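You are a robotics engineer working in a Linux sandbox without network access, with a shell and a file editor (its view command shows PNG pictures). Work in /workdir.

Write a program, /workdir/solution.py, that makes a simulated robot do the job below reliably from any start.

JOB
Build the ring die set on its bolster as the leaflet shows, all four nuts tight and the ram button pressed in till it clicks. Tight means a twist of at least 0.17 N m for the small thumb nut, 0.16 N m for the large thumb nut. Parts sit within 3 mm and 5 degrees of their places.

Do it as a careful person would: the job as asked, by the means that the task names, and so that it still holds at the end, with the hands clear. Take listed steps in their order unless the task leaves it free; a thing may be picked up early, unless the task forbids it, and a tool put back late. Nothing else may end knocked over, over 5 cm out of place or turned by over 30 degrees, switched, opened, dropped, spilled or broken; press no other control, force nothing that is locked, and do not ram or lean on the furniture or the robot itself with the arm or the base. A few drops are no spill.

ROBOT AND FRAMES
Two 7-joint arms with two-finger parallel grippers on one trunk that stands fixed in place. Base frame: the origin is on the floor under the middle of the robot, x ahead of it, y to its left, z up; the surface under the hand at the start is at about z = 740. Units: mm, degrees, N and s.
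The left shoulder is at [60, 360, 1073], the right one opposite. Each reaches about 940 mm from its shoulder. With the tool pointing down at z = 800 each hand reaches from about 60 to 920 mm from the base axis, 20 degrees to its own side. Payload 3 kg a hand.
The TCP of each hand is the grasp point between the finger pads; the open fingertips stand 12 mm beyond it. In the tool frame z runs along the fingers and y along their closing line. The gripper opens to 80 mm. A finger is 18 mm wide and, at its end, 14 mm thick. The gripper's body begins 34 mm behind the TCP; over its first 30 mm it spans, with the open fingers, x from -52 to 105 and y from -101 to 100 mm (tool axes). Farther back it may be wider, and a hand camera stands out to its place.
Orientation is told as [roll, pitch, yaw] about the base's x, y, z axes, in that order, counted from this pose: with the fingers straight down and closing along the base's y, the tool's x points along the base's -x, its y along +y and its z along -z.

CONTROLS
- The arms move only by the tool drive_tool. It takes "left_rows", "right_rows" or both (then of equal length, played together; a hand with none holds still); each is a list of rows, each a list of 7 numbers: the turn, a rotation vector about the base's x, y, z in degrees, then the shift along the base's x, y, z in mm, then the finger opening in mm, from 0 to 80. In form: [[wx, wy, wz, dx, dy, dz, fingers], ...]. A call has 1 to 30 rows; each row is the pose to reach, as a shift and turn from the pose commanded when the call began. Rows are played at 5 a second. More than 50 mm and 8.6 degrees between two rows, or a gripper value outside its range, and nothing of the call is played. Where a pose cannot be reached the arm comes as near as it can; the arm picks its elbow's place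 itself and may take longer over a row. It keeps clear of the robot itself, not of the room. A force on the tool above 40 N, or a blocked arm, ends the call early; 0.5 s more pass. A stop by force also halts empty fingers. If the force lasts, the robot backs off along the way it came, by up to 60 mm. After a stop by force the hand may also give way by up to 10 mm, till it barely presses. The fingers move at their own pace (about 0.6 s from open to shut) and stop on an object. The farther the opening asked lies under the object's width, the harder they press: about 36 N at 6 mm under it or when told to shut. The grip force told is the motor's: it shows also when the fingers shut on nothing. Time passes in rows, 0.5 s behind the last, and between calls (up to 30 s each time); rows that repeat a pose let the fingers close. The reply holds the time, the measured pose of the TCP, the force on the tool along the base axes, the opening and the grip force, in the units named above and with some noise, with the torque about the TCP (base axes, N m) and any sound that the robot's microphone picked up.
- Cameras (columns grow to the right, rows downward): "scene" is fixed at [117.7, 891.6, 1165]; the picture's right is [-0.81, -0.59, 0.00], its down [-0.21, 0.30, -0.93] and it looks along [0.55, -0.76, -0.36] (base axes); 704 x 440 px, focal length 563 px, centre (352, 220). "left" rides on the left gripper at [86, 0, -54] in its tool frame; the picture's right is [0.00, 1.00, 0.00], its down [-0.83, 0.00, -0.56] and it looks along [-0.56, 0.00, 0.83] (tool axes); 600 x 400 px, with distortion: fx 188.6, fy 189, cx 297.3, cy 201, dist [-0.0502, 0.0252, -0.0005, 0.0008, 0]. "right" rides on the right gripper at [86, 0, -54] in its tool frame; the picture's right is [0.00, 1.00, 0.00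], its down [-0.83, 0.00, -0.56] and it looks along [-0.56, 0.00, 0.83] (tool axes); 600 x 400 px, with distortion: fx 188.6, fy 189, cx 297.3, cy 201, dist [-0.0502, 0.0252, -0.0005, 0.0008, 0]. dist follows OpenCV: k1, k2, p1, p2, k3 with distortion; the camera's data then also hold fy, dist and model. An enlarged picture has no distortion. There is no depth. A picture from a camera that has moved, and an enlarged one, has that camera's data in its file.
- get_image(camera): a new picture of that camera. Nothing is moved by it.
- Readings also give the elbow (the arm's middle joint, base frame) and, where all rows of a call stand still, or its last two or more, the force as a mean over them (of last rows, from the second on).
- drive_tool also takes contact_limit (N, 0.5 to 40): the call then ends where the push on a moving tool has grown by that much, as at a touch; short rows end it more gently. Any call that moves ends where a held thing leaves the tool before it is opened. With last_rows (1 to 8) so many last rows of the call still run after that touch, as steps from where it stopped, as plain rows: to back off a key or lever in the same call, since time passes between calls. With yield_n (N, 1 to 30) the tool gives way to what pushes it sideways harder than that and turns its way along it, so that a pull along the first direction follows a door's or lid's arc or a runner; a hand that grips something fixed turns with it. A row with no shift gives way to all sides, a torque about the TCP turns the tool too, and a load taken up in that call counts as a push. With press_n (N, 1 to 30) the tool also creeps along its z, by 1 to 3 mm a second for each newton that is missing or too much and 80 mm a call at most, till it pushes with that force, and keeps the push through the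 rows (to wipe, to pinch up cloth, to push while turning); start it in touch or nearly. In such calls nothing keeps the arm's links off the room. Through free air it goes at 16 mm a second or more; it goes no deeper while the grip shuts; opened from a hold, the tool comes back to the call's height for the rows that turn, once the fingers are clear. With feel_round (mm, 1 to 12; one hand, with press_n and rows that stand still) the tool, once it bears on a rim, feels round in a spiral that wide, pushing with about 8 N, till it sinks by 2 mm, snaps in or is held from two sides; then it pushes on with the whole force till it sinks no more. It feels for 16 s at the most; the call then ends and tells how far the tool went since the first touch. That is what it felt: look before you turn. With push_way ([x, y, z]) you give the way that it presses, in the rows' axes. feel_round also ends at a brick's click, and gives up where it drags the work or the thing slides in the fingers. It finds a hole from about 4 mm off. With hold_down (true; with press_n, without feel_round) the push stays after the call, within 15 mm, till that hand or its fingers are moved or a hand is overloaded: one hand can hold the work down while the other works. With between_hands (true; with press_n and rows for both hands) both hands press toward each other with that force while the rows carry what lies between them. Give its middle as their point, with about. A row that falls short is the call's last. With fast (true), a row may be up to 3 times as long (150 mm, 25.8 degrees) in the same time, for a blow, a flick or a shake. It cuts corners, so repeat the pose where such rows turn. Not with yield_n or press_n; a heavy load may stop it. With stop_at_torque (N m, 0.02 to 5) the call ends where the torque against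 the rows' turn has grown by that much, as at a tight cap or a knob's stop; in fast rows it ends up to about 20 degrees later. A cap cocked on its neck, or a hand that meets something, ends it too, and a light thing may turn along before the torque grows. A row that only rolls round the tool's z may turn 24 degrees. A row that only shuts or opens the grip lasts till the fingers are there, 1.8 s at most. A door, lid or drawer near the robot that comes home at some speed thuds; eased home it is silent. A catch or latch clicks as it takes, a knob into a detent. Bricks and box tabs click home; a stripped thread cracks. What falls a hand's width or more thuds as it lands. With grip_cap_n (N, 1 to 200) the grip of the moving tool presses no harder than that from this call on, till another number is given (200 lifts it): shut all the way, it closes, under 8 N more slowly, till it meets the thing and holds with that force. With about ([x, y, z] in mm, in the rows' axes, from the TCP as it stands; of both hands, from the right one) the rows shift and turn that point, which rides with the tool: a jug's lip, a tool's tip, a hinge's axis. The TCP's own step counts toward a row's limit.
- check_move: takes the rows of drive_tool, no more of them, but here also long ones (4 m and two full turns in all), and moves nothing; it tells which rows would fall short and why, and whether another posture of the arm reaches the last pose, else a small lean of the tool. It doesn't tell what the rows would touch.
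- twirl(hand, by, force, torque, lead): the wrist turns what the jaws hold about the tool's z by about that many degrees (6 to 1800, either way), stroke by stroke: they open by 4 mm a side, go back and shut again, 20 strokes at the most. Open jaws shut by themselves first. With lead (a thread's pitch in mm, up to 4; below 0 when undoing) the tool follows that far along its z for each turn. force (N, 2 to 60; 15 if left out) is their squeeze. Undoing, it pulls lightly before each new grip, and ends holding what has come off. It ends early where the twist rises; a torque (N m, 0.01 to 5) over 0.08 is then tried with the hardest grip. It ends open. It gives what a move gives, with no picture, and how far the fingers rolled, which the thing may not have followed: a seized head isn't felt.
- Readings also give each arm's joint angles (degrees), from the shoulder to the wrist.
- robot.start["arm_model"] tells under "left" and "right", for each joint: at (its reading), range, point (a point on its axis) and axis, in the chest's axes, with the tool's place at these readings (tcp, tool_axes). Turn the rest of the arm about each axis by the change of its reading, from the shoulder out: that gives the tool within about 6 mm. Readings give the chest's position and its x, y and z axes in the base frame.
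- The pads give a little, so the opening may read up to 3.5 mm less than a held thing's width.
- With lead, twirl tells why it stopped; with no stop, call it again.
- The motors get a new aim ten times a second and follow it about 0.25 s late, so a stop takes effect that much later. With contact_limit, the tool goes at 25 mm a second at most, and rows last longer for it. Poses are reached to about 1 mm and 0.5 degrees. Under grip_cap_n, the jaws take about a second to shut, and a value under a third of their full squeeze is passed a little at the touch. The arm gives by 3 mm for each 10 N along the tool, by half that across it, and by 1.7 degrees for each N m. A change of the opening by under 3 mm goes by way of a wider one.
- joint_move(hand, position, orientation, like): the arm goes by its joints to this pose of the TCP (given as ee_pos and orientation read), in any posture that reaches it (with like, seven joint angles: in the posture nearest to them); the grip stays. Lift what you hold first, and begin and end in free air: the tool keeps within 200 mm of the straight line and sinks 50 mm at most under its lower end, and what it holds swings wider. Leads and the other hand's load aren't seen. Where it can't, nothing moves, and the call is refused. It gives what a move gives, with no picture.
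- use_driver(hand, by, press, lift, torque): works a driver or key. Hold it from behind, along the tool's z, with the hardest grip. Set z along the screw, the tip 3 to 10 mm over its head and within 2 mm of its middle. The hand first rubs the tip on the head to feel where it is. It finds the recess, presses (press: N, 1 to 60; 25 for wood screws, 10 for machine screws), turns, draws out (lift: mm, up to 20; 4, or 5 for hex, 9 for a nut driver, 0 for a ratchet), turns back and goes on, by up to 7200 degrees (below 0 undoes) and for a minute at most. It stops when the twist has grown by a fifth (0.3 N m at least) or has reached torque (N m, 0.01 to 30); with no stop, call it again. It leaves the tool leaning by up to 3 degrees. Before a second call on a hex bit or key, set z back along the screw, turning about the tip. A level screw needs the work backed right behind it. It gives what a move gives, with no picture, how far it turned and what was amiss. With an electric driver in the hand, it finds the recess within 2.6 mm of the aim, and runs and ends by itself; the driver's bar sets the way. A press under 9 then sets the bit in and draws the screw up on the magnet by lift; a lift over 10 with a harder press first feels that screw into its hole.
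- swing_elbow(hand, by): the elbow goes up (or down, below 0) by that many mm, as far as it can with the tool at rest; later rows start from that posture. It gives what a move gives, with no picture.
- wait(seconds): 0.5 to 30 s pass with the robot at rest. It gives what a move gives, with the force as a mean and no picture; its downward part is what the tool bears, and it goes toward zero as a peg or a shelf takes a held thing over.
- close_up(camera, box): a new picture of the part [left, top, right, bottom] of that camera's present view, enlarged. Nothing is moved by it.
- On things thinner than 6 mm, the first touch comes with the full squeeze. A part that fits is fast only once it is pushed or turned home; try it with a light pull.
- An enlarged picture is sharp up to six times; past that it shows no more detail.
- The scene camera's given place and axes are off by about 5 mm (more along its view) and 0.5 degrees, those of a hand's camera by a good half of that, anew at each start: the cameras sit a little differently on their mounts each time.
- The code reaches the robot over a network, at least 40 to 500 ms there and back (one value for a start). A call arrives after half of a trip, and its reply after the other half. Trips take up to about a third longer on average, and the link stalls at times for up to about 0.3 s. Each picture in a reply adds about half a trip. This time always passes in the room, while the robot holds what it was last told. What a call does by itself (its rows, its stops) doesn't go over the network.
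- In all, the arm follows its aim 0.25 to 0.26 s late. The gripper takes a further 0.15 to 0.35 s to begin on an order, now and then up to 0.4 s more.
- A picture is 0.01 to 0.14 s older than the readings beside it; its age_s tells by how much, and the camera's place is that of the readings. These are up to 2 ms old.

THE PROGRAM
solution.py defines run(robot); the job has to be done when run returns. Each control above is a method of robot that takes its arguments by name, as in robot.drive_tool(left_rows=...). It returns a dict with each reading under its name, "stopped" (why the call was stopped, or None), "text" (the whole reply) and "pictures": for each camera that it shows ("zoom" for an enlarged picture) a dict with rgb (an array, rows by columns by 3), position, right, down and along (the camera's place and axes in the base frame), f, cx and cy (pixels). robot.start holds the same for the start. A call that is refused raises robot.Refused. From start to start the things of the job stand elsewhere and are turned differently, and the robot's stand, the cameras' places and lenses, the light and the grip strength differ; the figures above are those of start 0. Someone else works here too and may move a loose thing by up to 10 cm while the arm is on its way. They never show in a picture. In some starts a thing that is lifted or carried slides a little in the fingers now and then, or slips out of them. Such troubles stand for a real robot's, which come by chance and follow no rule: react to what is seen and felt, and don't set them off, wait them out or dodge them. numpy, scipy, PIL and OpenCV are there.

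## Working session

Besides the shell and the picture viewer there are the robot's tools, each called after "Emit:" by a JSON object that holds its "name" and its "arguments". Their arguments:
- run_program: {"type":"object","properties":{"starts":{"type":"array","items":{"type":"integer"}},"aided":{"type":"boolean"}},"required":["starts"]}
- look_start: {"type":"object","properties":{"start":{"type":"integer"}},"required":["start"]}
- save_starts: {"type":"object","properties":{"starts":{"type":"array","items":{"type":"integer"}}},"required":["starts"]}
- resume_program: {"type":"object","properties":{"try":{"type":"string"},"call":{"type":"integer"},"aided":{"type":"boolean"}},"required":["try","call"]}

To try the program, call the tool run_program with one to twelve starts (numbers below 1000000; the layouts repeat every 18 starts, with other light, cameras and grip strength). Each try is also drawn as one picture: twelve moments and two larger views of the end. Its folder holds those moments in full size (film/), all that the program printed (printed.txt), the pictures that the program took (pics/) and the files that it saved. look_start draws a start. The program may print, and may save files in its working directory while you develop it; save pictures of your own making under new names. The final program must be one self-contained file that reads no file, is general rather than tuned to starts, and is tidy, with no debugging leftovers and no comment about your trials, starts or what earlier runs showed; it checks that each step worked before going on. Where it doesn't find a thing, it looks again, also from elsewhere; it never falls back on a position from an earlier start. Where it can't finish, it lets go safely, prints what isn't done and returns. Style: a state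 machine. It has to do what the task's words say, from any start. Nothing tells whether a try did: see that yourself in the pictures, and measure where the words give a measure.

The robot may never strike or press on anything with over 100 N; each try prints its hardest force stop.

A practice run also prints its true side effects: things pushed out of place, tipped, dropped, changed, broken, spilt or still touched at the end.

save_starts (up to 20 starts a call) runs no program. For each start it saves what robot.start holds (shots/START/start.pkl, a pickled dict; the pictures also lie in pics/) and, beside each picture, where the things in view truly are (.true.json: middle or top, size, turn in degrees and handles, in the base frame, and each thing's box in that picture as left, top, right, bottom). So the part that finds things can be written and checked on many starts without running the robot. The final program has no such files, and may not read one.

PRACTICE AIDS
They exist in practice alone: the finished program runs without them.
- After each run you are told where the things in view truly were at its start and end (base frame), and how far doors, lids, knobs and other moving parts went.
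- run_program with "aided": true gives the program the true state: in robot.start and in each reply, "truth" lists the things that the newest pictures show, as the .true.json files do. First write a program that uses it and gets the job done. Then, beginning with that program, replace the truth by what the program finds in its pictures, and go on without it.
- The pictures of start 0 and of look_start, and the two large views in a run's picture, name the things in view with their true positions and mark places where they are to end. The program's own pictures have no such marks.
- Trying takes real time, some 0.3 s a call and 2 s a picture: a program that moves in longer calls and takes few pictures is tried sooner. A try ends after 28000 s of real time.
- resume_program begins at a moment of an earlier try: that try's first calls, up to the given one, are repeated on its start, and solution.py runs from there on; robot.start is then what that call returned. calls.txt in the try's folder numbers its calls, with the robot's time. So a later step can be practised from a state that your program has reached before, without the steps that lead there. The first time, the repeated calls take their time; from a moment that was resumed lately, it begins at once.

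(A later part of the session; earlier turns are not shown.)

```bash
cd /workdir/dev; cat a_head.py b_shape.py
```

```text
"""Builds the ring die set on its bolster, in the order of the leaflet.

Lengths are in mm, angles in degrees, places in the robot's base frame.  Heights
called "level" count from the bench top.
"""
import itertools
from collections import Counter
from contextlib import suppress
from dataclasses import dataclass, replace
from enum import Enum, auto
from functools import cached_property

import cv2
import numpy as np
from scipy import fft, ndimage
from scipy.spatial.transform import Rotation

BENCH = 740.0
WORK_AREA = (260, -680), (1060, 780)
X, Y, UP = np.eye(3)


def turn(vector):
    """Rotation matrix of a rotation vector in degrees."""
    return Rotation.from_rotvec(np.asarray(vector, float), degrees=True).as_matrix()


def turn_vector(matrix):
    return Rotation.from_matrix(matrix).as_rotvec(degrees=True)


def unit(vector):
    return vector / max(np.linalg.norm(vector), 1e-9)


def heading(vector):
    return np.degrees(np.arctan2(vector[1], vector[0]))


def angle_between(a, b):
    return np.degrees(np.arccos(np.clip(unit(a) @ unit(b), -1, 1)))


class Pose:
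    """A rigid placement: axes R (as columns) and origin p."""

    def __init__(self, p=(0, 0, 0), R=np.eye(3)):
        self.p, self.R = np.array(p, float), np.array(R, float)

    def __call__(self, points):
        return np.asarray(points, float) @ self.R.T + self.p

    def __matmul__(self, other):
        return Pose(self(other.p), self.R @ other.R)

    def inverse(self):
        return Pose(-self.R.T @ self.p, self.R.T)

    def shifted(self, shift):
        return Pose(self.p + shift, self.R)

    def turned(self, vector, about):
        R = turn(vector)
        return Pose(about + R @ (self.p - about), R @ self.R)

    @property
    def axis(self):
        return self.R[:, 2]

    @property
    def tilt(self):
        return angle_between(self.axis, UP)

    @property
    def level(self):
        return self.p[2] - BENCH


def standing(x, y, level=0.0, yaw=0.0):
    return Pose((x, y, BENCH + level), turn(UP * yaw))


# ---------------------------------------------------------------- shapes

class Shape:
    """Upright cylinders (x, y, r, z0, z1), boxes (x, y, hx, hy, z0, z1) and rims of holes (x, y, r, z)."""

    def __init__(self, cylinders=(), boxes=(), rims=()):
        self.cylinders, self.boxes, self.rims = list(cylinders), list(boxes), list(rims)
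        blocks = np.array([(x, y, r, r, z0, z1) for x, y, r, z0, z1 in self.cylinders] + self.boxes, float)
        self.bounds = np.array([np.c_[blocks[:, :2] - blocks[:, 2:4], blocks[:, 4]].min(0),
                                np.c_[blocks[:, :2] + blocks[:, 2:4], blocks[:, 5]].max(0)])
        self.height = self.bounds[1, 2]
        self.radius = max([np.hypot(x, y) + r for x, y, r, *_ in self.cylinders]
                          + [np.hypot(abs(x) + hx, abs(y) + hy) for x, y, hx, hy, *_ in self.boxes])

    def sharp_edges(self, spacing):
        """Points and tangents of the edges that do not depend on the viewpoint."""
        circles = self.rims + [(x, y, r, z) for x, y, r, *ends in self.cylinders for z in ends]
        pieces = [circle_points(*c, spacing) for c in circles]
        for x, y, hx, hy, *ends in self.boxes:
            corners = [(x + hx, y + hy), (x - hx, y + hy), (x - hx, y - hy), (x + hx, y - hy)]
            pieces += [line_points((*corners[i - 1], z), (*corners[i], z), spacing)
                       for i in range(4) for z in ends]
        return [np.vstack(column) for column in zip(*pieces)]

    def edges(self, eye, spacing):
        """Points and tangents of all edges and outlines that can be seen from eye."""
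        pieces = [self.sharp_edges(spacing)]
        for x, y, r, z0, z1 in self.cylinders:
            offset = eye[:2] - (x, y)
            if np.linalg.norm(offset) > r:
                spread = np.arccos(r / np.linalg.norm(offset))
                for a in np.radians(heading(offset)) + np.array([spread, -spread]):
                    foot = (x + r * np.cos(a), y + r * np.sin(a))
                    pieces.append(line_points((*foot, z0), (*foot, z1), spacing))
        points, tangents = (np.vstack(column) for column in zip(*pieces))
        seen = ~self.hides(eye, points)
        return points[seen], tangents[seen]

    def hides(self, eye, points, grow=-0.15):
        """Which of the points lie behind this shape as seen from eye."""
        ray = eye - points
        ray[np.abs(ray) < 1e-9] = 1e-9

        def slab(axis, low, high):
            a, b = ((bound - points[:, axis]) / ray[:, axis] for bound in (low - grow, high + grow))
            return np.minimum(a, b), np.maximum(a, b)

        def crosses(*spans):
            enter, leave = zip(*spans)
            return np.maximum(np.max(enter, 0), 0) < np.minimum(np.min(leave, 0), 1)

        hidden = np.zeros(len(points), bool)
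        for x, y, r, z0, z1 in self.cylinders:
            q = points[:, :2] - (x, y)
            a, b = (ray[:, :2] ** 2).sum(1), (q * ray[:, :2]).sum(1)
            root = np.sqrt(np.maximum(b * b - a * ((q * q).sum(1) - (r + grow) ** 2), 0))
            hidden |= crosses(((-b - root) / a, (-b + root) / a), slab(2, z0, z1))
        for x, y, hx, hy, z0, z1 in self.boxes:
            hidden |= crosses(slab(0, x - hx, x + hx), slab(1, y - hy, y + hy), slab(2, z0, z1))
        return hidden

    def surface(self, spacing):
        """Points spread over the outside of the shape, its edges and corners included."""
        def steps(low, high):
            return np.linspace(low, high, int(np.ceil((high - low) / spacing)) + 1)

        pieces = []
        for x, y, r, z0, z1 in self.cylinders:
            rings = [(r, z) for z in steps(z0, z1)] + [(q, z) for q in steps(0, r)[:-1] for z in (z0, z1)]
            pieces += [circle_points(x, y, *ring, spacing)[0] for ring in rings]
        for x, y, hx, hy, z0, z1 in self.boxes:
            block = np.stack(np.meshgrid(steps(x - hx, x + hx), steps(y - hy, y + hy), steps(z0, z1)), -1)
            shell = np.ones(block.shape[:3], bool)
            shell[1:-1, 1:-1, 1:-1] = False
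            pieces.append(block[shell])
        points = np.vstack(pieces)
        outside = self.distance(points) > -0.01
        for x, y, r, _ in self.rims:
            outside &= np.hypot(points[:, 0] - x, points[:, 1] - y) >= r
        return points[outside]

    @cached_property
    def skin(self):
        return self.surface(4)

    @cached_property
    def core(self):
        """Points well inside the material."""
        across = np.arange(-self.radius, self.radius, max(2, self.radius / 15))
        points = np.stack(np.meshgrid(across, across, np.arange(2, self.height + 2, 2.5)), -1).reshape(-1, 3)
        inside = self.distance(points) < -1.5
        for x, y, r, _ in self.rims:
            inside &= np.hypot(points[:, 0] - x, points[:, 1] - y) > r + 1
        return points[inside]

    @cached_property
    def middle(self):
        return UP * self.core[:, 2].mean()

    @cached_property
    def settles(self):
        """For each whole degree of tilt, the tilt at which the shape comes to rest when it is let go."""
        if self.boxes:
            return np.where(np.arange(181) < 90, 0, 180)
        tilts = np.radians(np.arange(181))
        heights = np.max([r * np.sin(tilts) + (self.middle[2] - z) * np.cos(tilts)
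                          for _, _, r, *ends in self.cylinders for z in ends], axis=0)
        downhill = np.array([max(0, t - 1) + np.argmin(heights[max(0, t - 1):t + 2]) for t in range(181)])
        for _ in range(8):
            downhill = downhill[downhill]
        return downhill

    def grounded(self, axes):
        """The pose with these axes in which the shape touches the bench with its middle over the origin."""
        return Pose(np.r_[-(axes @ self.middle)[:2], BENCH - (self.skin @ axes[2]).min()], axes)

    def distance(self, points):
        """Distance of each point from the shape, below zero inside."""
        nearest = np.full(len(points), np.inf)
        px, py, pz = points.T
        gaps = [(np.hypot(px - x, py - y) - r, np.maximum(z0 - pz, pz - z1))
                for x, y, r, z0, z1 in self.cylinders]
        gaps += [(np.abs(px - x) - hx, np.abs(py - y) - hy, np.maximum(z0 - pz, pz - z1))
                 for x, y, hx, hy, z0, z1 in self.boxes]
        for gap in map(np.array, gaps):
            outside = np.sqrt((np.maximum(gap, 0) ** 2).sum(0))
            nearest = np.minimum(nearest, outside + np.minimum(gap.max(0), 0))
        return nearest


def circle_points(x, y, r, z, spacing):
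    a = np.linspace(0, 2 * np.pi, max(12, int(2 * np.pi * r / spacing)), endpoint=False)
    return (np.c_[x + r * np.cos(a), y + r * np.sin(a), np.full(len(a), z)],
            np.c_[-np.sin(a), np.cos(a), np.zeros(len(a))])


def line_points(start, end, spacing):
    start, end = np.array(start, float), np.array(end, float)
    count = max(1, int(np.linalg.norm(end - start) / spacing))
    share = (np.arange(count)[:, None] + 0.5) / count
    return start + share * (end - start), np.tile(unit(end - start), (count, 1))
```

```bash
cd /workdir/dev; cat c_vision.py
```

```text
# ---------------------------------------------------------------- seeing

FAINT_EDGE = 4.0
EDGE_DOUBT = 0.25
INDEPENDENT_EDGES = 12


class View:
    """An enlarged picture from a hand's camera."""

    def __init__(self, picture, arm):
        self.arm = arm
        self.rgb = picture["rgb"]
        self.focal = picture["f"]
        self.centre = np.array([picture["cx"], picture["cy"]]) - 0.5
        self.reported, self.reading = camera_pose(picture), arm.pose
        smooth = cv2.GaussianBlur(self.rgb.astype(np.float32), (0, 0), 0.8)
        self.tones = 100 * np.log(smooth + 40)

    @property
    def camera(self):
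        return self.reported.shifted(-self.arm.camera_bias) @ self.arm.mount_error

    @property
    def tool(self):
        return self.reported.shifted(-self.arm.camera_bias) @ self.arm.mount.inverse()

    def project(self, points):
        local = self.camera.inverse()(points)
        return local[..., :2] / np.maximum(local[..., 2:], 1.0) * self.focal + self.centre

    def inside(self, pixels, margin=3):
        return ((pixels > margin) & (pixels < np.array(self.rgb.shape[1::-1]) - 1 - margin)).all(-1)

    def sample(self, image, pixels):
        pixels = pixels.astype(np.float32)
        return cv2.remap(image, pixels[..., 0], pixels[..., 1], cv2.INTER_LINEAR,
                         borderMode=cv2.BORDER_REPLICATE)

    def plan(self, grid, level):
        """The picture laid out on a level plane, and the mask of what it covers."""
        camera = self.camera
        lens = np.array([[self.focal, 0, self.centre[0]], [0, self.focal, self.centre[1]], [0, 0, 1]])
        cell_to_ray = np.c_[X * grid.step, Y * grid.step, np.r_[grid.low, BENCH + level] - camera.p]
        warp = dict(M=lens @ camera.R.T @ cell_to_ray, dsize=grid.size,
                    flags=cv2.INTER_LINEAR | cv2.WARP_INVERSE_MAP)
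        blur = 0.45 * grid.step * self.focal / (camera.p[2] - BENCH - level)
        tones = cv2.GaussianBlur(self.tones, (0, 0), blur) if blur > 0.9 else self.tones
        covered = cv2.warpPerspective(np.ones(tones.shape[:2], np.uint8), **warp)
        return (cv2.warpPerspective(tones, borderMode=cv2.BORDER_REPLICATE, **warp),
                cv2.erode(covered, np.ones((5, 5), np.uint8)).astype(np.float32))


class Grid:
    """A rectangle of the bench, cut into square cells; keeps the edge maps made for it."""

    def __init__(self, views, low, high, step):
        self.views, self.low, self.step = views, np.array(low, float), step
        self.size = tuple(fft.next_fast_len(int(n)) for n in (np.array(high) - low) / step)
        self.spectra = {}

    def edge_spectrum(self, level):
        """Spectrum of the edges on a level plane: strength 0..1, phase twice their direction."""
        if level not in self.spectra:
            total, count = 0, 0.5
            for view in self.views:
                tones, covered = view.plan(self, level)
                gx, gy = (cv2.Sobel(tones, -1, *order, scale=1 / 8) for order in ((1, 0), (0, 1)))
                xx, yy, xy = (np.einsum("ijk,ijk->ij", a, b) for a, b in ((gx, gx), (gy, gy), (gx, gy)))
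                total = total + covered * (xx - yy + 2j * xy) / (xx + yy + FAINT_EDGE ** 2)
                count = count + covered
            self.spectra[level] = fft.fft2((total / count).astype(np.complex64))
        return self.spectra[level]

    def match(self, outline, yaw):
        """For each cell, how well the edges agree with a level outline standing there."""
        points, tangents = (v @ turn(UP * yaw).T for v in outline)
        phase = (tangents[:, 1] - 1j * tangents[:, 0]) ** 2
        cells = np.round(points[:, :2] / self.step).astype(int) % self.size
        spectrum = 0
        for level in np.unique(points[:, 2]):
            here = points[:, 2] == level
            stamp = np.zeros(self.size[::-1], np.complex64)
            np.add.at(stamp, (cells[here, 1], cells[here, 0]), phase[here])
            spectrum = spectrum + self.edge_spectrum(level) * np.conj(fft.fft2(stamp))
        return fft.ifft2(spectrum).real / len(points)

    def best_places(self, shape, count, rest=standing(0, 0), yaws=None):
        """The likeliest poses of a shape: its pose at rest, turned about the upright and shifted."""
        lying = 1 < rest.tilt < 179
        if yaws is None:
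            yaws = np.arange(0, 180, 3.0) if shape.boxes else np.arange(0, 360, 10.0) if lying else [0.0]
        points, tangents = shape.edges(rest.inverse()(1e5 * UP), self.step / 2)
        points, tangents = rest(points) - BENCH * UP, tangents @ rest.R.T
        on_top = ~shape.hides(rest.inverse()(1e5 * UP), rest.inverse()(points + (BENCH + 0.5) * UP), grow=0.1)
        if lying:
            points[:, 2] = 4 * np.round(points[:, 2] / 4)
            on_top = np.abs(tangents[:, 2]) < 0.7
        outline = points[on_top].round(2), tangents[on_top]
        best, best_yaw = np.full(self.size[::-1], -np.inf), np.zeros(self.size[::-1])
        for yaw in yaws:
            score = self.match(outline, yaw)
            best_yaw[score > best] = yaw
            best = np.maximum(best, score)
        apart = int(max(12, shape.radius / 2) / self.step) | 1
        rows, columns = np.nonzero(best == ndimage.maximum_filter(best, apart))
        order = np.argsort(-best[rows, columns])[:count]
        return [Pose((*(self.low + self.step * np.array([c, r])), 0), turn(UP * best_yaw[r, c])) @ rest
                for r, c in zip(rows[order], columns[order])]


class EdgeMatch:
    """The edges of a posed shape, matched to those in one view within reach (mm)."""

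    def __init__(self, view, shape, pose, reach, screens=()):
        camera = view.camera
        scale = view.focal / np.linalg.norm(pose.p - camera.p)
        points, tangents = shape.edges(pose.inverse()(camera.p), np.clip(2.5 / scale, 0.8, 3.0))
        points, tangents = pose(points), tangents @ pose.R.T
        pixels = view.project(points)
        usable = view.inside(pixels)
        for screen in screens:
            usable &= ~screen.hides(camera.p, points)
        self.share = usable.mean() if len(usable) else 0.0
        points, tangents, pixels = points[usable], tangents[usable], pixels[usable]
        self.count = len(points)
        self.offset, self.weight, self.support = np.zeros(0), np.zeros(0), 0.0
        self.by_pose = self.by_camera = np.zeros((0, 6))
        if not self.count:
            return
        along = view.project(points + 0.1 * tangents) - pixels
        normal = np.c_[-along[:, 1], along[:, 0]] / np.maximum(np.hypot(*along.T), 1e-9)[:, None]
        span = max(1.5, reach * scale)
        self.offset, strength = self.nearest_edges(view, pixels, normal, span)
        self.weight = strength / (1 + (self.offset / max(0.6, span / 3)) ** 2)
        self.weight *= INDEPENDENT_EDGES * self.share / self.count / max(0.55, EDGE_DOUBT * scale) ** 2
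        self.support = float(np.mean(strength * (np.abs(self.offset) < max(1.0, 0.6 * scale))))
        local = camera.inverse()(points)
        slope = np.c_[normal, -(normal * local[:, :2]).sum(1) / local[:, 2]] * view.focal / local[:, 2:]
        in_base = slope @ camera.R.T
        self.by_pose = np.c_[in_base, np.radians(np.cross(points - pose.p, in_base))]
        self.by_camera = -np.c_[slope, np.radians(np.cross(local, slope))]

    @staticmethod
    def nearest_edges(view, pixels, normal, span):
        """Offset (pixels, along the normal) and strength (0..1) of the best edge near each pixel."""
        steps = np.arange(-np.ceil(span) - 1, np.ceil(span) + 1.1, 0.5)
        line = pixels[:, None] + normal[:, None] * steps[:, None]
        side = np.c_[normal[:, 1], -normal[:, 0]][:, None]
        left, middle, right = (view.sample(view.tones, line + k * side) for k in (-1, 0, 1))
        profile = (left + middle + right) / 3
        across = np.linalg.norm(profile[:, 2:] - profile[:, :-2], axis=2)
        lengthwise = np.linalg.norm(right - left, axis=2)[:, 2:-2] / 2
        before, here, after = across[:, :-2], across[:, 1:-1], across[:, 2:]
        steps = steps[2:-2]
        strength = ((here >= before) & (here > after)) * here ** 2 / (
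            here ** 2 + FAINT_EDGE ** 2 + 4 * lengthwise ** 2)
        pick = np.arange(len(pixels)), np.argmax(strength * here ** 0.25 * np.exp(-(steps / span) ** 2), 1)
        bend = np.minimum(before[pick] - 2 * here[pick] + after[pick], -1e-6)
        return steps[pick[1]] + np.clip(0.25 * (before[pick] - after[pick]) / bend, -0.5, 0.5), strength[pick]


def solve_weighted(slopes, offsets, weights, moved, spread):
    """One least-squares step that also pulls what has moved so far back, by its expected spread."""
    pull = 1 / np.asarray(spread, float) ** 2
    weighted = slopes * weights[:, None]
    return np.linalg.solve(weighted.T @ slopes + np.diag(pull), weighted.T @ offsets - pull * moved)


def fit(views, shape, pose, spread, screens=(), reaches=(3, 2, 1.5, 1, 0.7, 0.7)):
    """Fits a shape to the views.  Spread: how freely it may shift and turn along the base's axes.

    Returns its pose and the share of its edges that the views bear out.
    """
    moved, support = np.zeros(6), 0.0
    for reach in reaches:
        matches = [m for m in (EdgeMatch(v, shape, pose, reach, screens) for v in views) if m.share > 0.3]
        if not matches:
            return pose, 0.0
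        support = np.average([m.support for m in matches], weights=[m.share for m in matches])
        step = solve_weighted(np.vstack([m.by_pose for m in matches]), np.hstack([m.offset for m in matches]),
                              np.hstack([m.weight for m in matches]), moved, np.maximum(spread, 1e-4))
        moved += step
        pose = pose.turned(step[3:], pose.p).shifted(step[:3])
    return pose, support


def calibrate(views, shape, pose):
    """Finds how each camera really sits on its hand, from views of one shape.  Returns the shape's pose."""
    arms = list(dict.fromkeys(view.arm for view in views))
    for arm in arms:
        own = [view for view in views if view.arm is arm]
        slopes = np.vstack([np.c_[np.eye(3), view.reading.R] for view in own])
        offsets = np.hstack([view.reported.p - view.reading(arm.mount.p) for view in own])
        found = solve_weighted(slopes, offsets, np.full(len(offsets), 25.0), np.zeros(6), [0.6] * 6)
        arm.camera_bias, arm.mount = found[:3], arm.mount.shifted(found[3:])
    moved = np.zeros(6 + 6 * len(arms))
    spread = [9, 9, 0.3, 0.01, 0.01, 5] + [3, 3, 3, 0.3, 0.3, 0.3] * len(arms)
    for reach in np.geomspace(9, 0.7, 16):
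        matches = [(view.arm, EdgeMatch(view, shape, pose, reach)) for view in views]
        slopes = [np.hstack([m.by_pose] + [m.by_camera * (arm is other) for other in arms]) for arm, m in matches]
        step = solve_weighted(np.vstack(slopes), np.hstack([m.offset for _, m in matches]),
                              np.hstack([m.weight for _, m in matches]), moved, spread)
        moved += step
        pose = pose.turned(step[3:6], pose.p).shifted(step[:3])
        for arm, change in zip(arms, step[6:].reshape(-1, 6)):
            arm.mount_error = arm.mount_error @ Pose(change[:3], turn(change[3:]))
    return standing(*pose.p[:2], yaw=heading(pose.R[:, 0]))
```

```bash
cd /workdir/dev; cat e_parts.py f_find.py
```

```text
# ---------------------------------------------------------------- the die set

def turned_part(*steps, bore=0.0):
    """A round part of (radius, top) steps from the foot up."""
    feet = [0.0] + [top for _, top in steps]
    return Shape([(0, 0, r, foot, top) for (r, top), foot in zip(steps, feet)],
                 rims=[(0, 0, bore, z) for z in (0, feet[-1]) if bore])


def plate(length, width, height, *holes):
    """A flat part with (place, radius) holes along its length."""
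    return Shape(boxes=[(0, 0, length / 2, width / 2, 0, height)],
                 rims=[(x, 0, r, height) for x, r in holes])


CENTRE = [(0, 0)]
STUDS = [(46, 0), (-46, 0)]
POSTS = [(0, 58), (0, -58)]
BOLSTER_PLATE = (0, 0, 68, 85, 0, 20)
BOLSTER = Shape(
    [(*at, *size) for at in POSTS for size in ((8, 20, 121), (3.85, 121, 141.5))]
    + [(*at, *size) for at in STUDS for size in ((8.8, 20, 38), (2.8, 38, 61))],
    [BOLSTER_PLATE, (0, 96, 12, 11, 0, 8), (0, -96, 12, 11, 0, 8)], [(0, 0, 11.6, 20)])
LEAFLET = Shape(boxes=[(150, 0, 150, 210, -1, 0)])
LEAFLET_STAND = Pose((0, 0, 5.5), turn(-60.5 * Y))
LEAFLET_FOOT = Shape(boxes=[(90, 0, 90, 210, 0, 6)])


@dataclass(eq=False)
class Kind:
    """A kind of part, with the way it is held and where it goes."""
    name: str
    shape: Shape
    colour: str
    seats: list = ()            # places on the bolster
    level: float = 0.0          # of its foot when it sits there
    entry: float = 0.0          # level of the top of what it goes onto
    grip_floor: float = 0.0     # height over its foot down to which the fingers reach
    grip_shift: float = 0.0     # of the grasp point toward the camera's side
    yaw: float = 0.0
    pitch: float = 0.0          # of its thread
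    travel: float = 0.0         # from where it first bears to its seat

    @cached_property
    def reversible(self):
        return len(self.shape.cylinders) < 2

    @cached_property
    def rests(self):
        """The poses in which it can rest on the bench, the upright one first."""
        return [self.shape.grounded(turn(Y * tilt)) for tilt in np.unique(self.shape.settles)
                if tilt < 180 or not self.reversible]


ROD = Kind("core rod", turned_part((11.2, 7.6), (5, 79)), "steel", CENTRE, 13, 20, 60)
PAD = Kind("pressure pad", turned_part((16.9, 10), bore=6.9), "green", CENTRE, 20, 93, 2.5)
LOWER_PUNCH = Kind("lower punch", turned_part((15, 8), (7.9, 50), bore=5.7), "steel", CENTRE, 30, 93, 34)
STRAP = Kind("clamp strap", plate(120, 34, 8, (-46, 4.2), (0, 9), (46, 4.2)), "black", CENTRE, 38, 93, 2, -36)
SMALL_NUT = Kind("small thumb nut", turned_part((7.4, 5.5), (12, 15.2), bore=3.4), "white", STUDS, 46, 61, 6,
                 pitch=1.0, travel=5.5)
SPRING = Kind("die spring", turned_part((14, 42), bore=9.7), "red", POSTS, 20, 141.5, 30)
BUSH = Kind("guide bush", turned_part((14.8, 5), (11.3, 16.6), bore=8.7), "brass", POSTS, 62, 141.5, 7.5)
DIE_PLATE = Kind("die plate", plate(152, 54, 12, (-58, 12.2), (0, 17.7), (58, 12.2)), "steel",
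                 CENTRE, 67, 141.5, 2.5, 6, 90)
RING_DIE = Kind("ring die", turned_part((16.8, 12), (20.9, 23.7), bore=9.7), "black", CENTRE, 67, 93, 14.5)
COLLAR = Kind("stop collar", turned_part((15, 35), bore=9.7), "black", POSTS, 78.7, 141.5, 22)
TOP_PLATE = Kind("top plate", plate(152, 44, 10, (-58, 8.7), (0, 8.7), (58, 8.7)), "blue",
                 CENTRE, 113.6, 141.5, 2.5, 0, 90)
LARGE_NUT = Kind("large thumb nut", turned_part((9.8, 5.5), (15.4, 15.2), bore=4.5), "brass", POSTS, 123.6, 141.5, 6,
                 pitch=1.25, travel=7)
UPPER_PUNCH = Kind("upper punch", turned_part((8, 37), (14, 49), bore=6.4), "steel", CENTRE, 86.6, 124, 39)
BUTTON = Kind("ram button", turned_part((6, 8.4), (12.6, 20.2)), "black", CENTRE, 127.2, 136, 11, travel=4)
HOLDER = Kind("holder", plate(120, 48, 28.4, (-34, 8.7), (34, 8.7)), "steel")
SOCKETS = [Pose((x, 0, 20)) for x in (-34, 34)]
LEAFLET_ORDER = [ROD, PAD, LOWER_PUNCH, STRAP, SMALL_NUT, SPRING, BUSH, DIE_PLATE, RING_DIE, COLLAR,
                 TOP_PLATE, LARGE_NUT, UPPER_PUNCH, BUTTON]


# ---------------------------------------------------------------- finding things

# How freely a fit may shift and turn a thing.
ON_BENCH = [6, 6, 0, 0, 0, 8]
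ON_PIN = [0.3, 0.3, 3, 0.3, 0.3, 0.5]
IN_FINGERS = [0.3, 0.3, 3, 1.5, 1.5, 0.3]
# Red less green, blue less green and brightness, each against the bench top around the part.
COLOURS = {"steel": (-15, 18, 0), "black": (-17, 22, -50), "white": (-16, 19, 43), "green": (-67, -13, 5),
           "red": (43, 13, -56), "brass": (3, -24, -30), "blue": (-52, 58, -15)}
SEEN = 0.33


@dataclass(eq=False)
class Thing:
    """A part where it was last seen, or something else that is in the way."""
    shape: Shape
    pose: Pose
    kind: Kind = None
    score: float = 1.0

    @property
    def middle(self):
        return self.pose(self.shape.middle)

    def distance(self, points):
        return self.shape.distance(self.pose.inverse()(points))

    def bounds(self):
        corners = self.pose(list(itertools.product(*self.shape.bounds.T)))
        return corners.min(0), corners.max(0)

    def hides(self, eye, points):
        back = self.pose.inverse()
        return self.shape.hides(back(eye), back(points), grow=0.6)

    def overlaps(self, other):
        if {self.kind, other.kind} == {HOLDER, BUTTON}:
            return False
        return (np.linalg.norm(self.pose.p - other.pose.p) < self.shape.radius + other.shape.radius + 80
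                and min(b.distance(a.pose(a.shape.core)).min(initial=9)
                        for a, b in ((self, other), (other, self))) < 0)

    def reversed(self):
        """The same part in the same place with its other end up."""
        return replace(self, pose=self.pose @ Pose(UP * self.shape.height, turn(180 * X)))


def off_colour(views, thing, colour):
    """How far a thing's colour is from the one named; up to 1 is a match."""
    core = thing.pose(thing.shape.core)
    around = circle_points(*thing.middle[:2], thing.shape.radius + 25, BENCH, 6)[0]
    samples = []
    for view in views:
        patches = [pixels[view.inside(pixels)] for pixels in (view.project(core), view.project(around))]
        if len(patches[0]) > 0.6 * len(core) and len(patches[1]) > 4:
            own, bench = (np.median(view.sample(view.tones, pixels[None])[0], 0) for pixels in patches)
            red, green, blue = own - bench
            samples.append((red - green, blue - green, green))
    if not samples:
        return 1.0
    return np.linalg.norm((np.median(samples, 0) - COLOURS[colour]) / (16, 16, 50))


def showing(views, point, screens=()):
    return [view for view in views if view.inside(view.project(point), -15)
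            and not any(screen.hides(view.camera.p, point[None])[0] for screen in screens)]


def rate(views, guess, screens):
    """The guessed part as it best fits the views nearby, with a score for its edges and its colour."""
    views = showing(views, guess.middle + 8 * UP, screens)
    pose, support = fit(views, guess.shape, guess.pose, ON_BENCH, screens, reaches=(4, 2.5, 1.5, 1))
    seen = replace(guess, pose=pose)
    seen.score = support - 0.25 * max(0.0, off_colour(views, seen, guess.kind.colour) - 1)
    return seen


def floors(grid, known):
    """(level, thing) of the flat tops within the grid on which a fallen part may lie."""
    high = grid.low + grid.step * np.array(grid.size)
    return [(round(thing.pose.level + thing.shape.boxes[0][5]), thing) for thing in known
            if thing.shape.boxes and thing.pose.tilt < 5
            and (thing.bounds()[0][:2] < high).all() and (thing.bounds()[1][:2] > grid.low).all()]


def guesses(grid, kind, known, count, fallen):
    """Likely poses of a kind of part: upright on the bench or, if it may have fallen, any way up on anything."""
    tops = [(0, None)] + (floors(grid, known) if fallen and kind is not HOLDER else [])
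    for rest, (level, floor) in itertools.product(kind.rests if fallen else kind.rests[:1], tops):
        things = (Thing(kind.shape, pose, kind) for pose in grid.best_places(kind.shape, 100, rest.shifted(level * UP)))
        free = (thing for thing in things if not any(thing.overlaps(other) for other in known)
                and (floor is None or floor.distance(np.array([[*thing.middle[:2], BENCH + level - 1]]))[0] < 0)
                and showing(grid.views, thing.middle))
        yield from itertools.islice(free, count if floor is None else 1)


def find_parts(grid, wanted, known, fallen):
    """The best matches for the wanted kinds (a Counter), clear of the known things."""
    screens = [thing for thing in known if thing.shape is LEAFLET or thing.bounds()[1][2] > BENCH + 55]
    sightings = [rate(grid.views, guess, screens)
                 for kind, count in wanted.items() for guess in guesses(grid, kind, known, 5 + count, fallen)]
    holders = sorted((thing for thing in known + sightings if thing.kind is HOLDER), key=lambda thing: -thing.score)
    if wanted[BUTTON] and holders:
        sightings += [rate(grid.views, Thing(BUTTON.shape, holders[0].pose @ socket, BUTTON), screens)
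                      for socket in SOCKETS]
    found = []
    for sighting in sorted(sightings, key=lambda thing: -thing.score):
        lacking = wanted[sighting.kind] > sum(thing.kind is sighting.kind for thing in found)
        if lacking and sighting.score > SEEN and not any(sighting.overlaps(thing) for thing in found):
            found.append(sighting)
    return found


def find_bolster(views):
    """Its pose and how well it is borne out.  Each camera is taken alone, as they do not agree yet."""
    results = []
    for arm in dict.fromkeys(view.arm for view in views):
        own = [view for view in views if view.arm is arm]
        for guess in Grid(own, *WORK_AREA, 4).best_places(Shape(boxes=[BOLSTER_PLATE]), 8):
            pose, support = fit(showing(own, guess.p), BOLSTER, guess, ON_BENCH, reaches=(8, 6, 4, 3, 2))
            results.append((pose, support - 0.25 * max(0.0, off_colour(own, Thing(BOLSTER, pose), "black") - 1)))
    pose, support = max(results, key=lambda result: result[1])
    return standing(*pose.p[:2], yaw=(heading(pose.R[:, 0]) + 90) % 180 - 90), support


def find_leaflet(views, bolster):
    """The card's pose and how well it is borne out."""
    x, _, top = LEAFLET_STAND((300, 0, 0))
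    rails = Shape(boxes=[(0, 0, 0.5, 210, 0, LEAFLET_STAND.p[2]), (x, 0, 0.5, 210, top - 1, top)])
    grid = Grid(views, bolster.p[:2] + (60, -500), bolster.p[:2] + (560, 500), 3)
    return max((fit(views, LEAFLET, guess @ LEAFLET_STAND, [9, 30, 1, 0, 0.5, 5],
                    reaches=(30, 20, 12, 8, 5, 3, 2))
                for guess in grid.best_places(rails, 10, yaws=np.arange(-30, 31, 1.0))),
               key=lambda result: result[1])
```

```bash
cd /workdir/dev; cat d_arm.py g_plan.py
```

```text
# ---------------------------------------------------------------- the arms

FINGERS_DOWN = np.diag([-1.0, 1.0, -1.0])
WIDE_OPEN = 80.0


def tool_pose(place, yaw=0.0, lean=(0, 0, 0)):
    """Pose of a tool that is turned by yaw and then leant by a rotation vector."""
    return Pose(place, turn(lean) @ turn(UP * yaw) @ FINGERS_DOWN)


def lean_of(tool):
    return unit(np.cross(-UP, tool.axis)) * angle_between(-UP, tool.axis)


def camera_pose(picture):
    axes = np.c_[picture["right"], picture["down"], picture["along"]]
    return Pose(picture["position"], Rotation.from_matrix(axes).as_matrix())


class Arm:
    """One arm with its gripper and camera.  Pose is where the tool reads to be, aim where it was sent."""

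    def __init__(self, robot, side):
        self.robot, self.side = robot, side
        self.sign = 1 if side == "left" else -1
        self.shoulder = np.add(robot.start["chest position"], robot.start["arm_model"][side]["point"][0])
        self.camera_bias, self.mount_error = np.zeros(3), Pose()
        self.note(robot.start)
        self.lens = robot.start["pictures"][side]
        self.mount = self.pose.inverse() @ camera_pose(self.lens)
        self.aim, self.doubt = self.pose, 1.0
        self.opening = WIDE_OPEN

    def note(self, reply):
        read = {key[len(self.side) + 1:]: value for key, value in reply.items() if key.startswith(self.side)}
        axes = Rotation.from_euler("xyz", read["orientation"], degrees=True).as_matrix()
        self.pose = Pose(read["ee_pos"], axes @ FINGERS_DOWN)
        self.force = np.array(read.get("mean force", read["ft_force"]))
        self.moment = np.array(read["moment"])
        self.gap = read["finger_gap"]
        self.reply = reply

    def bearing(self, place):
        return heading(place - self.shoulder)

    def wrist_turn(self, tool):
        """How far the last joint stands from the middle of its range."""
        yaw = heading((turn(-lean_of(tool)) @ tool.R @ FINGERS_DOWN)[:, 0])
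        return (yaw - self.bearing(tool.p) + 45 * self.sign + 180) % 360 - 180

    def yaw(self, tool):
        return self.wrist_turn(tool) + self.bearing(tool.p) - 45 * self.sign

    def wrist(self, tool):
        flange = tool.p - 207 * tool.axis
        outward = flange - self.shoulder
        return flange - 88 * unit(outward - (outward @ tool.axis) * tool.axis)

    def stretch(self, tool):
        return np.linalg.norm(self.wrist(tool) - self.shoulder)

    def reaches(self, tool):
        return 250 < self.stretch(tool) < 718 and abs(self.wrist_turn(tool)) < 142

    def line(self, start, goal, step=45.0):
        """Poses of the rows that lead straight from start to goal, easing in and out."""
        first, last = (np.r_[t.p, self.yaw(t), lean_of(t)] for t in (start, goal))
        change = last - first
        rows = max(np.linalg.norm(change[:3]) / step, (abs(change[3]) + np.linalg.norm(change[4:])) / 8, 1)
        paces = np.ones(int(np.ceil(rows)) + (rows > 2))
        paces[[0, -1]] = 0.5
        between = first + np.outer(np.cumsum(paces) / paces.sum(), change)
        return [tool_pose(q[:3], q[3], q[4:]) for q in between]

    def route(self, *goals, step=45.0):
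        return [pose for start, goal in zip((self.aim, *goals), goals) for pose in self.line(start, goal, step)]

    def drive(self, poses, openings=None, **options):
        """Plays poses and finger openings as rows.  Returns why it was stopped, or None."""
        todo = list(zip(poses, np.broadcast_to(self.opening if openings is None else openings, len(poses))))
        while todo:
            rows = []
            for pose, opening in todo[:30]:
                swing = turn_vector(pose.R @ self.aim.R.T)
                if np.linalg.norm(swing) > 170:
                    break
                rows.append([float(v) for v in (*swing, *(pose.p - self.aim.p), opening)])
            self.note(self.robot.drive_tool(**{self.side + "_rows": rows}, **options))
            self.aim, self.opening = todo[len(rows) - 1]
            del todo[:len(rows)]
            if self.reply["stopped"]:
                self.lose_track()
                return self.reply["stopped"]
            self.keep_track()
        return None

    def lose_track(self):
        self.aim, self.doubt = self.pose, 2.0

    def keep_track(self):
        """The readings scatter about the commanded pose; in free air they refine what is known of it."""
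        miss = self.pose.p - self.aim.p
        if np.linalg.norm(self.force) < 4:
            if np.linalg.norm(miss) > 5:
                self.lose_track()
                return
            share = self.doubt / (self.doubt + 1)
            self.aim = self.aim.shifted(share * miss).turned(
                share * turn_vector(self.pose.R @ self.aim.R.T), self.aim.p + share * miss)
            self.doubt = self.doubt * (1 - share) + 0.005

    def go(self, *goals, opening=None, step=45.0, **options):
        return self.drive(self.route(*goals, step=step) + [goals[-1]], opening, **options)

    def picture(self, box):
        reply = self.robot.close_up(camera=self.side, box=[int(round(v)) for v in box])
        return View(reply["pictures"]["zoom"], self)

    def look(self, points):
        """An enlarged picture that takes in the points."""
        local = (self.pose @ self.mount).inverse()(points)
        ray = local[:, :2] / np.maximum(local[:, 2:], 20)
        ray *= 1 + self.lens["dist"][0] * np.minimum((ray ** 2).sum(1, keepdims=True), 1) / 2
        pixels = ray * self.lens["f"] + (self.lens["cx"], self.lens["cy"])
        whole = np.array(self.lens["rgb"].shape[1::-1])
        half = whole * np.clip(np.max((np.ptp(pixels, axis=0) + 12) / whole), 1 / 6, 1) / 2
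        middle = np.clip((pixels.min(0) + pixels.max(0)) / 2, half, whole - half)
        return self.picture([*(middle - half), *(middle + half)])

    def facing(self, target, distance, yaw, lean=0.0):
        """Tool pose, leant forward by lean, whose camera sees the target from that distance."""
        tool = tool_pose((0, 0, 0), yaw, turn(UP * yaw) @ Y * -lean)
        camera = tool @ self.mount
        return tool.shifted(target - camera(distance * unit(np.array([0, -0.15, 1]))))

# ---------------------------------------------------------------- room for the hand

PALM = 34.0
FINGERTIP = 12.0
HAND = Shape([(0, 0, 46, -125, -100), (0, 0, 90, -280, -125)],
             [(0, 0, 22, 101, -46, -PALM), (0, 0, 27, 101, -100, -46), (0, 0, 32, 45, -103, -62),
              (-41, 0, 11, 18, -79, -43), (42, 0, 13, 6, -100, -77), (67, 0, 13, 6, -90, -64),
              (93, 0, 17, 14, -81, -47)])
# The middle of the palm is left out: it comes close to the pin that a part is threaded on.
HAND_POINTS = np.array([p for p in HAND.surface(5) if np.linalg.norm(p - (0, 0, -PALM)) > 21])
FINGER_POINTS = Shape(boxes=[(0, 7, 9.5, 7, -PALM, FINGERTIP)]).surface(3.5)
FINGER_POINTS[:, 1] *= np.interp(FINGER_POINTS[:, 2], (-22, FINGERTIP), (26.4 / 14, 1))
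WRIST_POINTS = Shape([(0, 0, 60, -60, 60)]).surface(15)
AMPLE = 25.0


def finger_shape(opening):
    return Shape(boxes=[(0, side * (opening / 2 + thick / 2), 10.5, thick / 2, z0, z1) for side in (1, -1)
                        for thick, z0, z1 in ((19, -2, FINGERTIP + 0.5), (26, -PALM, -2))])


def clearance(points, things):
    """Least distance from the points to the things; anything over AMPLE counts as AMPLE."""
    least, low, high = AMPLE, points.min(0) - AMPLE, points.max(0) + AMPLE
    for thing in things:
        first, last = thing.bounds()
        if (first < high).all() and (last > low).all():
            near = points[((points > first - AMPLE) & (points < last + AMPLE)).all(1)]
            least = thing.distance(near).min(initial=least)
    return least


def room(arm, tool, opening, things):
    """Clearance of the fingers and of the rest of the hand."""
    finger = FINGER_POINTS + Y * opening / 2
    wrist = arm.wrist(tool)
    forearm = [WRIST_POINTS + wrist + reach * unit(arm.shoulder - wrist) for reach in (0, 120, 240)]
    body = np.vstack([tool(HAND_POINTS), *forearm])
    return (clearance(tool(np.vstack([finger, finger * (1, -1, 1)])), things),
            min(clearance(body, things), body[:, 2].min() - BENCH))


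def roomiest(choices, opening, things):
    """Of (cost, arm, tool, ...) choices, the best by cost and clearance together; None if none is clear."""
    best, best_cost = None, np.inf
    for choice in sorted(choices, key=lambda c: c[0]):
        cost, arm, tool = choice[:3]
        if cost >= best_cost:
            break
        fingers, body = room(arm, tool, opening, things)
        cost += 0.1 * max(0, 12 - fingers) ** 2 + 0.1 * max(0, 18 - body) ** 2
        if fingers > 1 and body > 2 and cost < best_cost:
            best, best_cost = (cost, *choice[1:]), cost
    return best


def strain(arm, tool):
    """A cost for turning the wrist far and for nearing the end of the arm's reach."""
    return (0.01 * abs(arm.yaw(tool) - arm.yaw(arm.aim)) + 0.1 * max(0, abs(arm.wrist_turn(tool)) - 120)
            + 0.5 * max(0, arm.stretch(tool) - 700))


def grasp_pose(kind, foot, yaw, lean=0.0):
    """Tool pose on a standing part.  The lean is about the fingers' closing line, which stays level."""
    axes = turn(UP * yaw)
    tip = FINGERTIP * np.cos(np.radians(lean)) + 9 * abs(np.sin(np.radians(lean)))
    place = foot + UP * (kind.grip_height + tip - FINGERTIP) - axes @ X * kind.grip_shift
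    return tool_pose(place, yaw, axes @ Y * -lean)


def grasps(arm, kind, pose, leans=(0,)):
    """The (cost, arm, tool) ways in which an arm can reach a standing part."""
    yaws = heading(pose.R[:, 0]) + np.array([0, 180]) if kind.shape.boxes else np.arange(0, 360, 7.5)
    tools = ((lean, grasp_pose(kind, pose.p, yaw, lean)) for yaw in yaws for lean in leans)
    return [(0.3 * abs(lean) + strain(arm, tool), arm, tool) for lean, tool in tools
            if arm.reaches(tool) and arm.reaches(tool.shifted(60 * UP))]


def settings(arm, kind, hold, place, rise=30.0):
    """The (cost, arm, tool) ways in which an arm can bring a part, held as given, to a pose."""
    yaws = (0, 180) if kind.shape.boxes else np.arange(0, 360, 5)
    tools = (place @ Pose(R=turn(UP * yaw)) @ hold.inverse() for yaw in yaws)
    return [(strain(arm, tool), arm, tool) for tool in tools
            if arm.reaches(tool) and arm.reaches(tool.shifted(rise * UP))]


def plan_route(arm, goal, opening, things, load=None):
    """Via points of a clear way to the goal, or None.  Load: points of what is held, in the tool's frame."""
    def clear_by(tool):
        own = min(room(arm, tool, opening, things))
        return own if load is None else min(own, clearance(tool(load), things))

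    def via(tool, level, pull):
        outward = (tool.p - arm.shoulder) * (1, 1, 0)
        return tool.shifted(UP * max(0.0, level - tool.level) - pull * unit(outward))

    start = arm.aim
    ends = [(tool.p, clear_by(tool) - 1.5) for tool in (start, goal)]
    for level, pull in sorted(itertools.product(range(0, 361, 40), (0, 80, 160)), key=sum):
        vias = [via(start, level, 0), via(goal, level, 0)]
        if pull:
            vias[1:1] = [via(tool, level, pull * (arm.stretch(tool) > 560)) for tool in (start, goal)]
        goals = [start]
        for tool in vias + [goal]:
            if np.linalg.norm(tool.p - goals[-1].p) > 1 or tool is goal:
                goals.append(tool)
        poses = arm.route(*goals[1:], step=15)
        if all(250 < arm.stretch(tool) < 719 for tool in poses) and all(
                clear_by(tool) >= min([18] + [have + max(0, np.linalg.norm((tool.p - end)[:2]) - 5) / 3
                                             for end, have in ends]) for tool in poses):
            return goals[1:]
    return None
```

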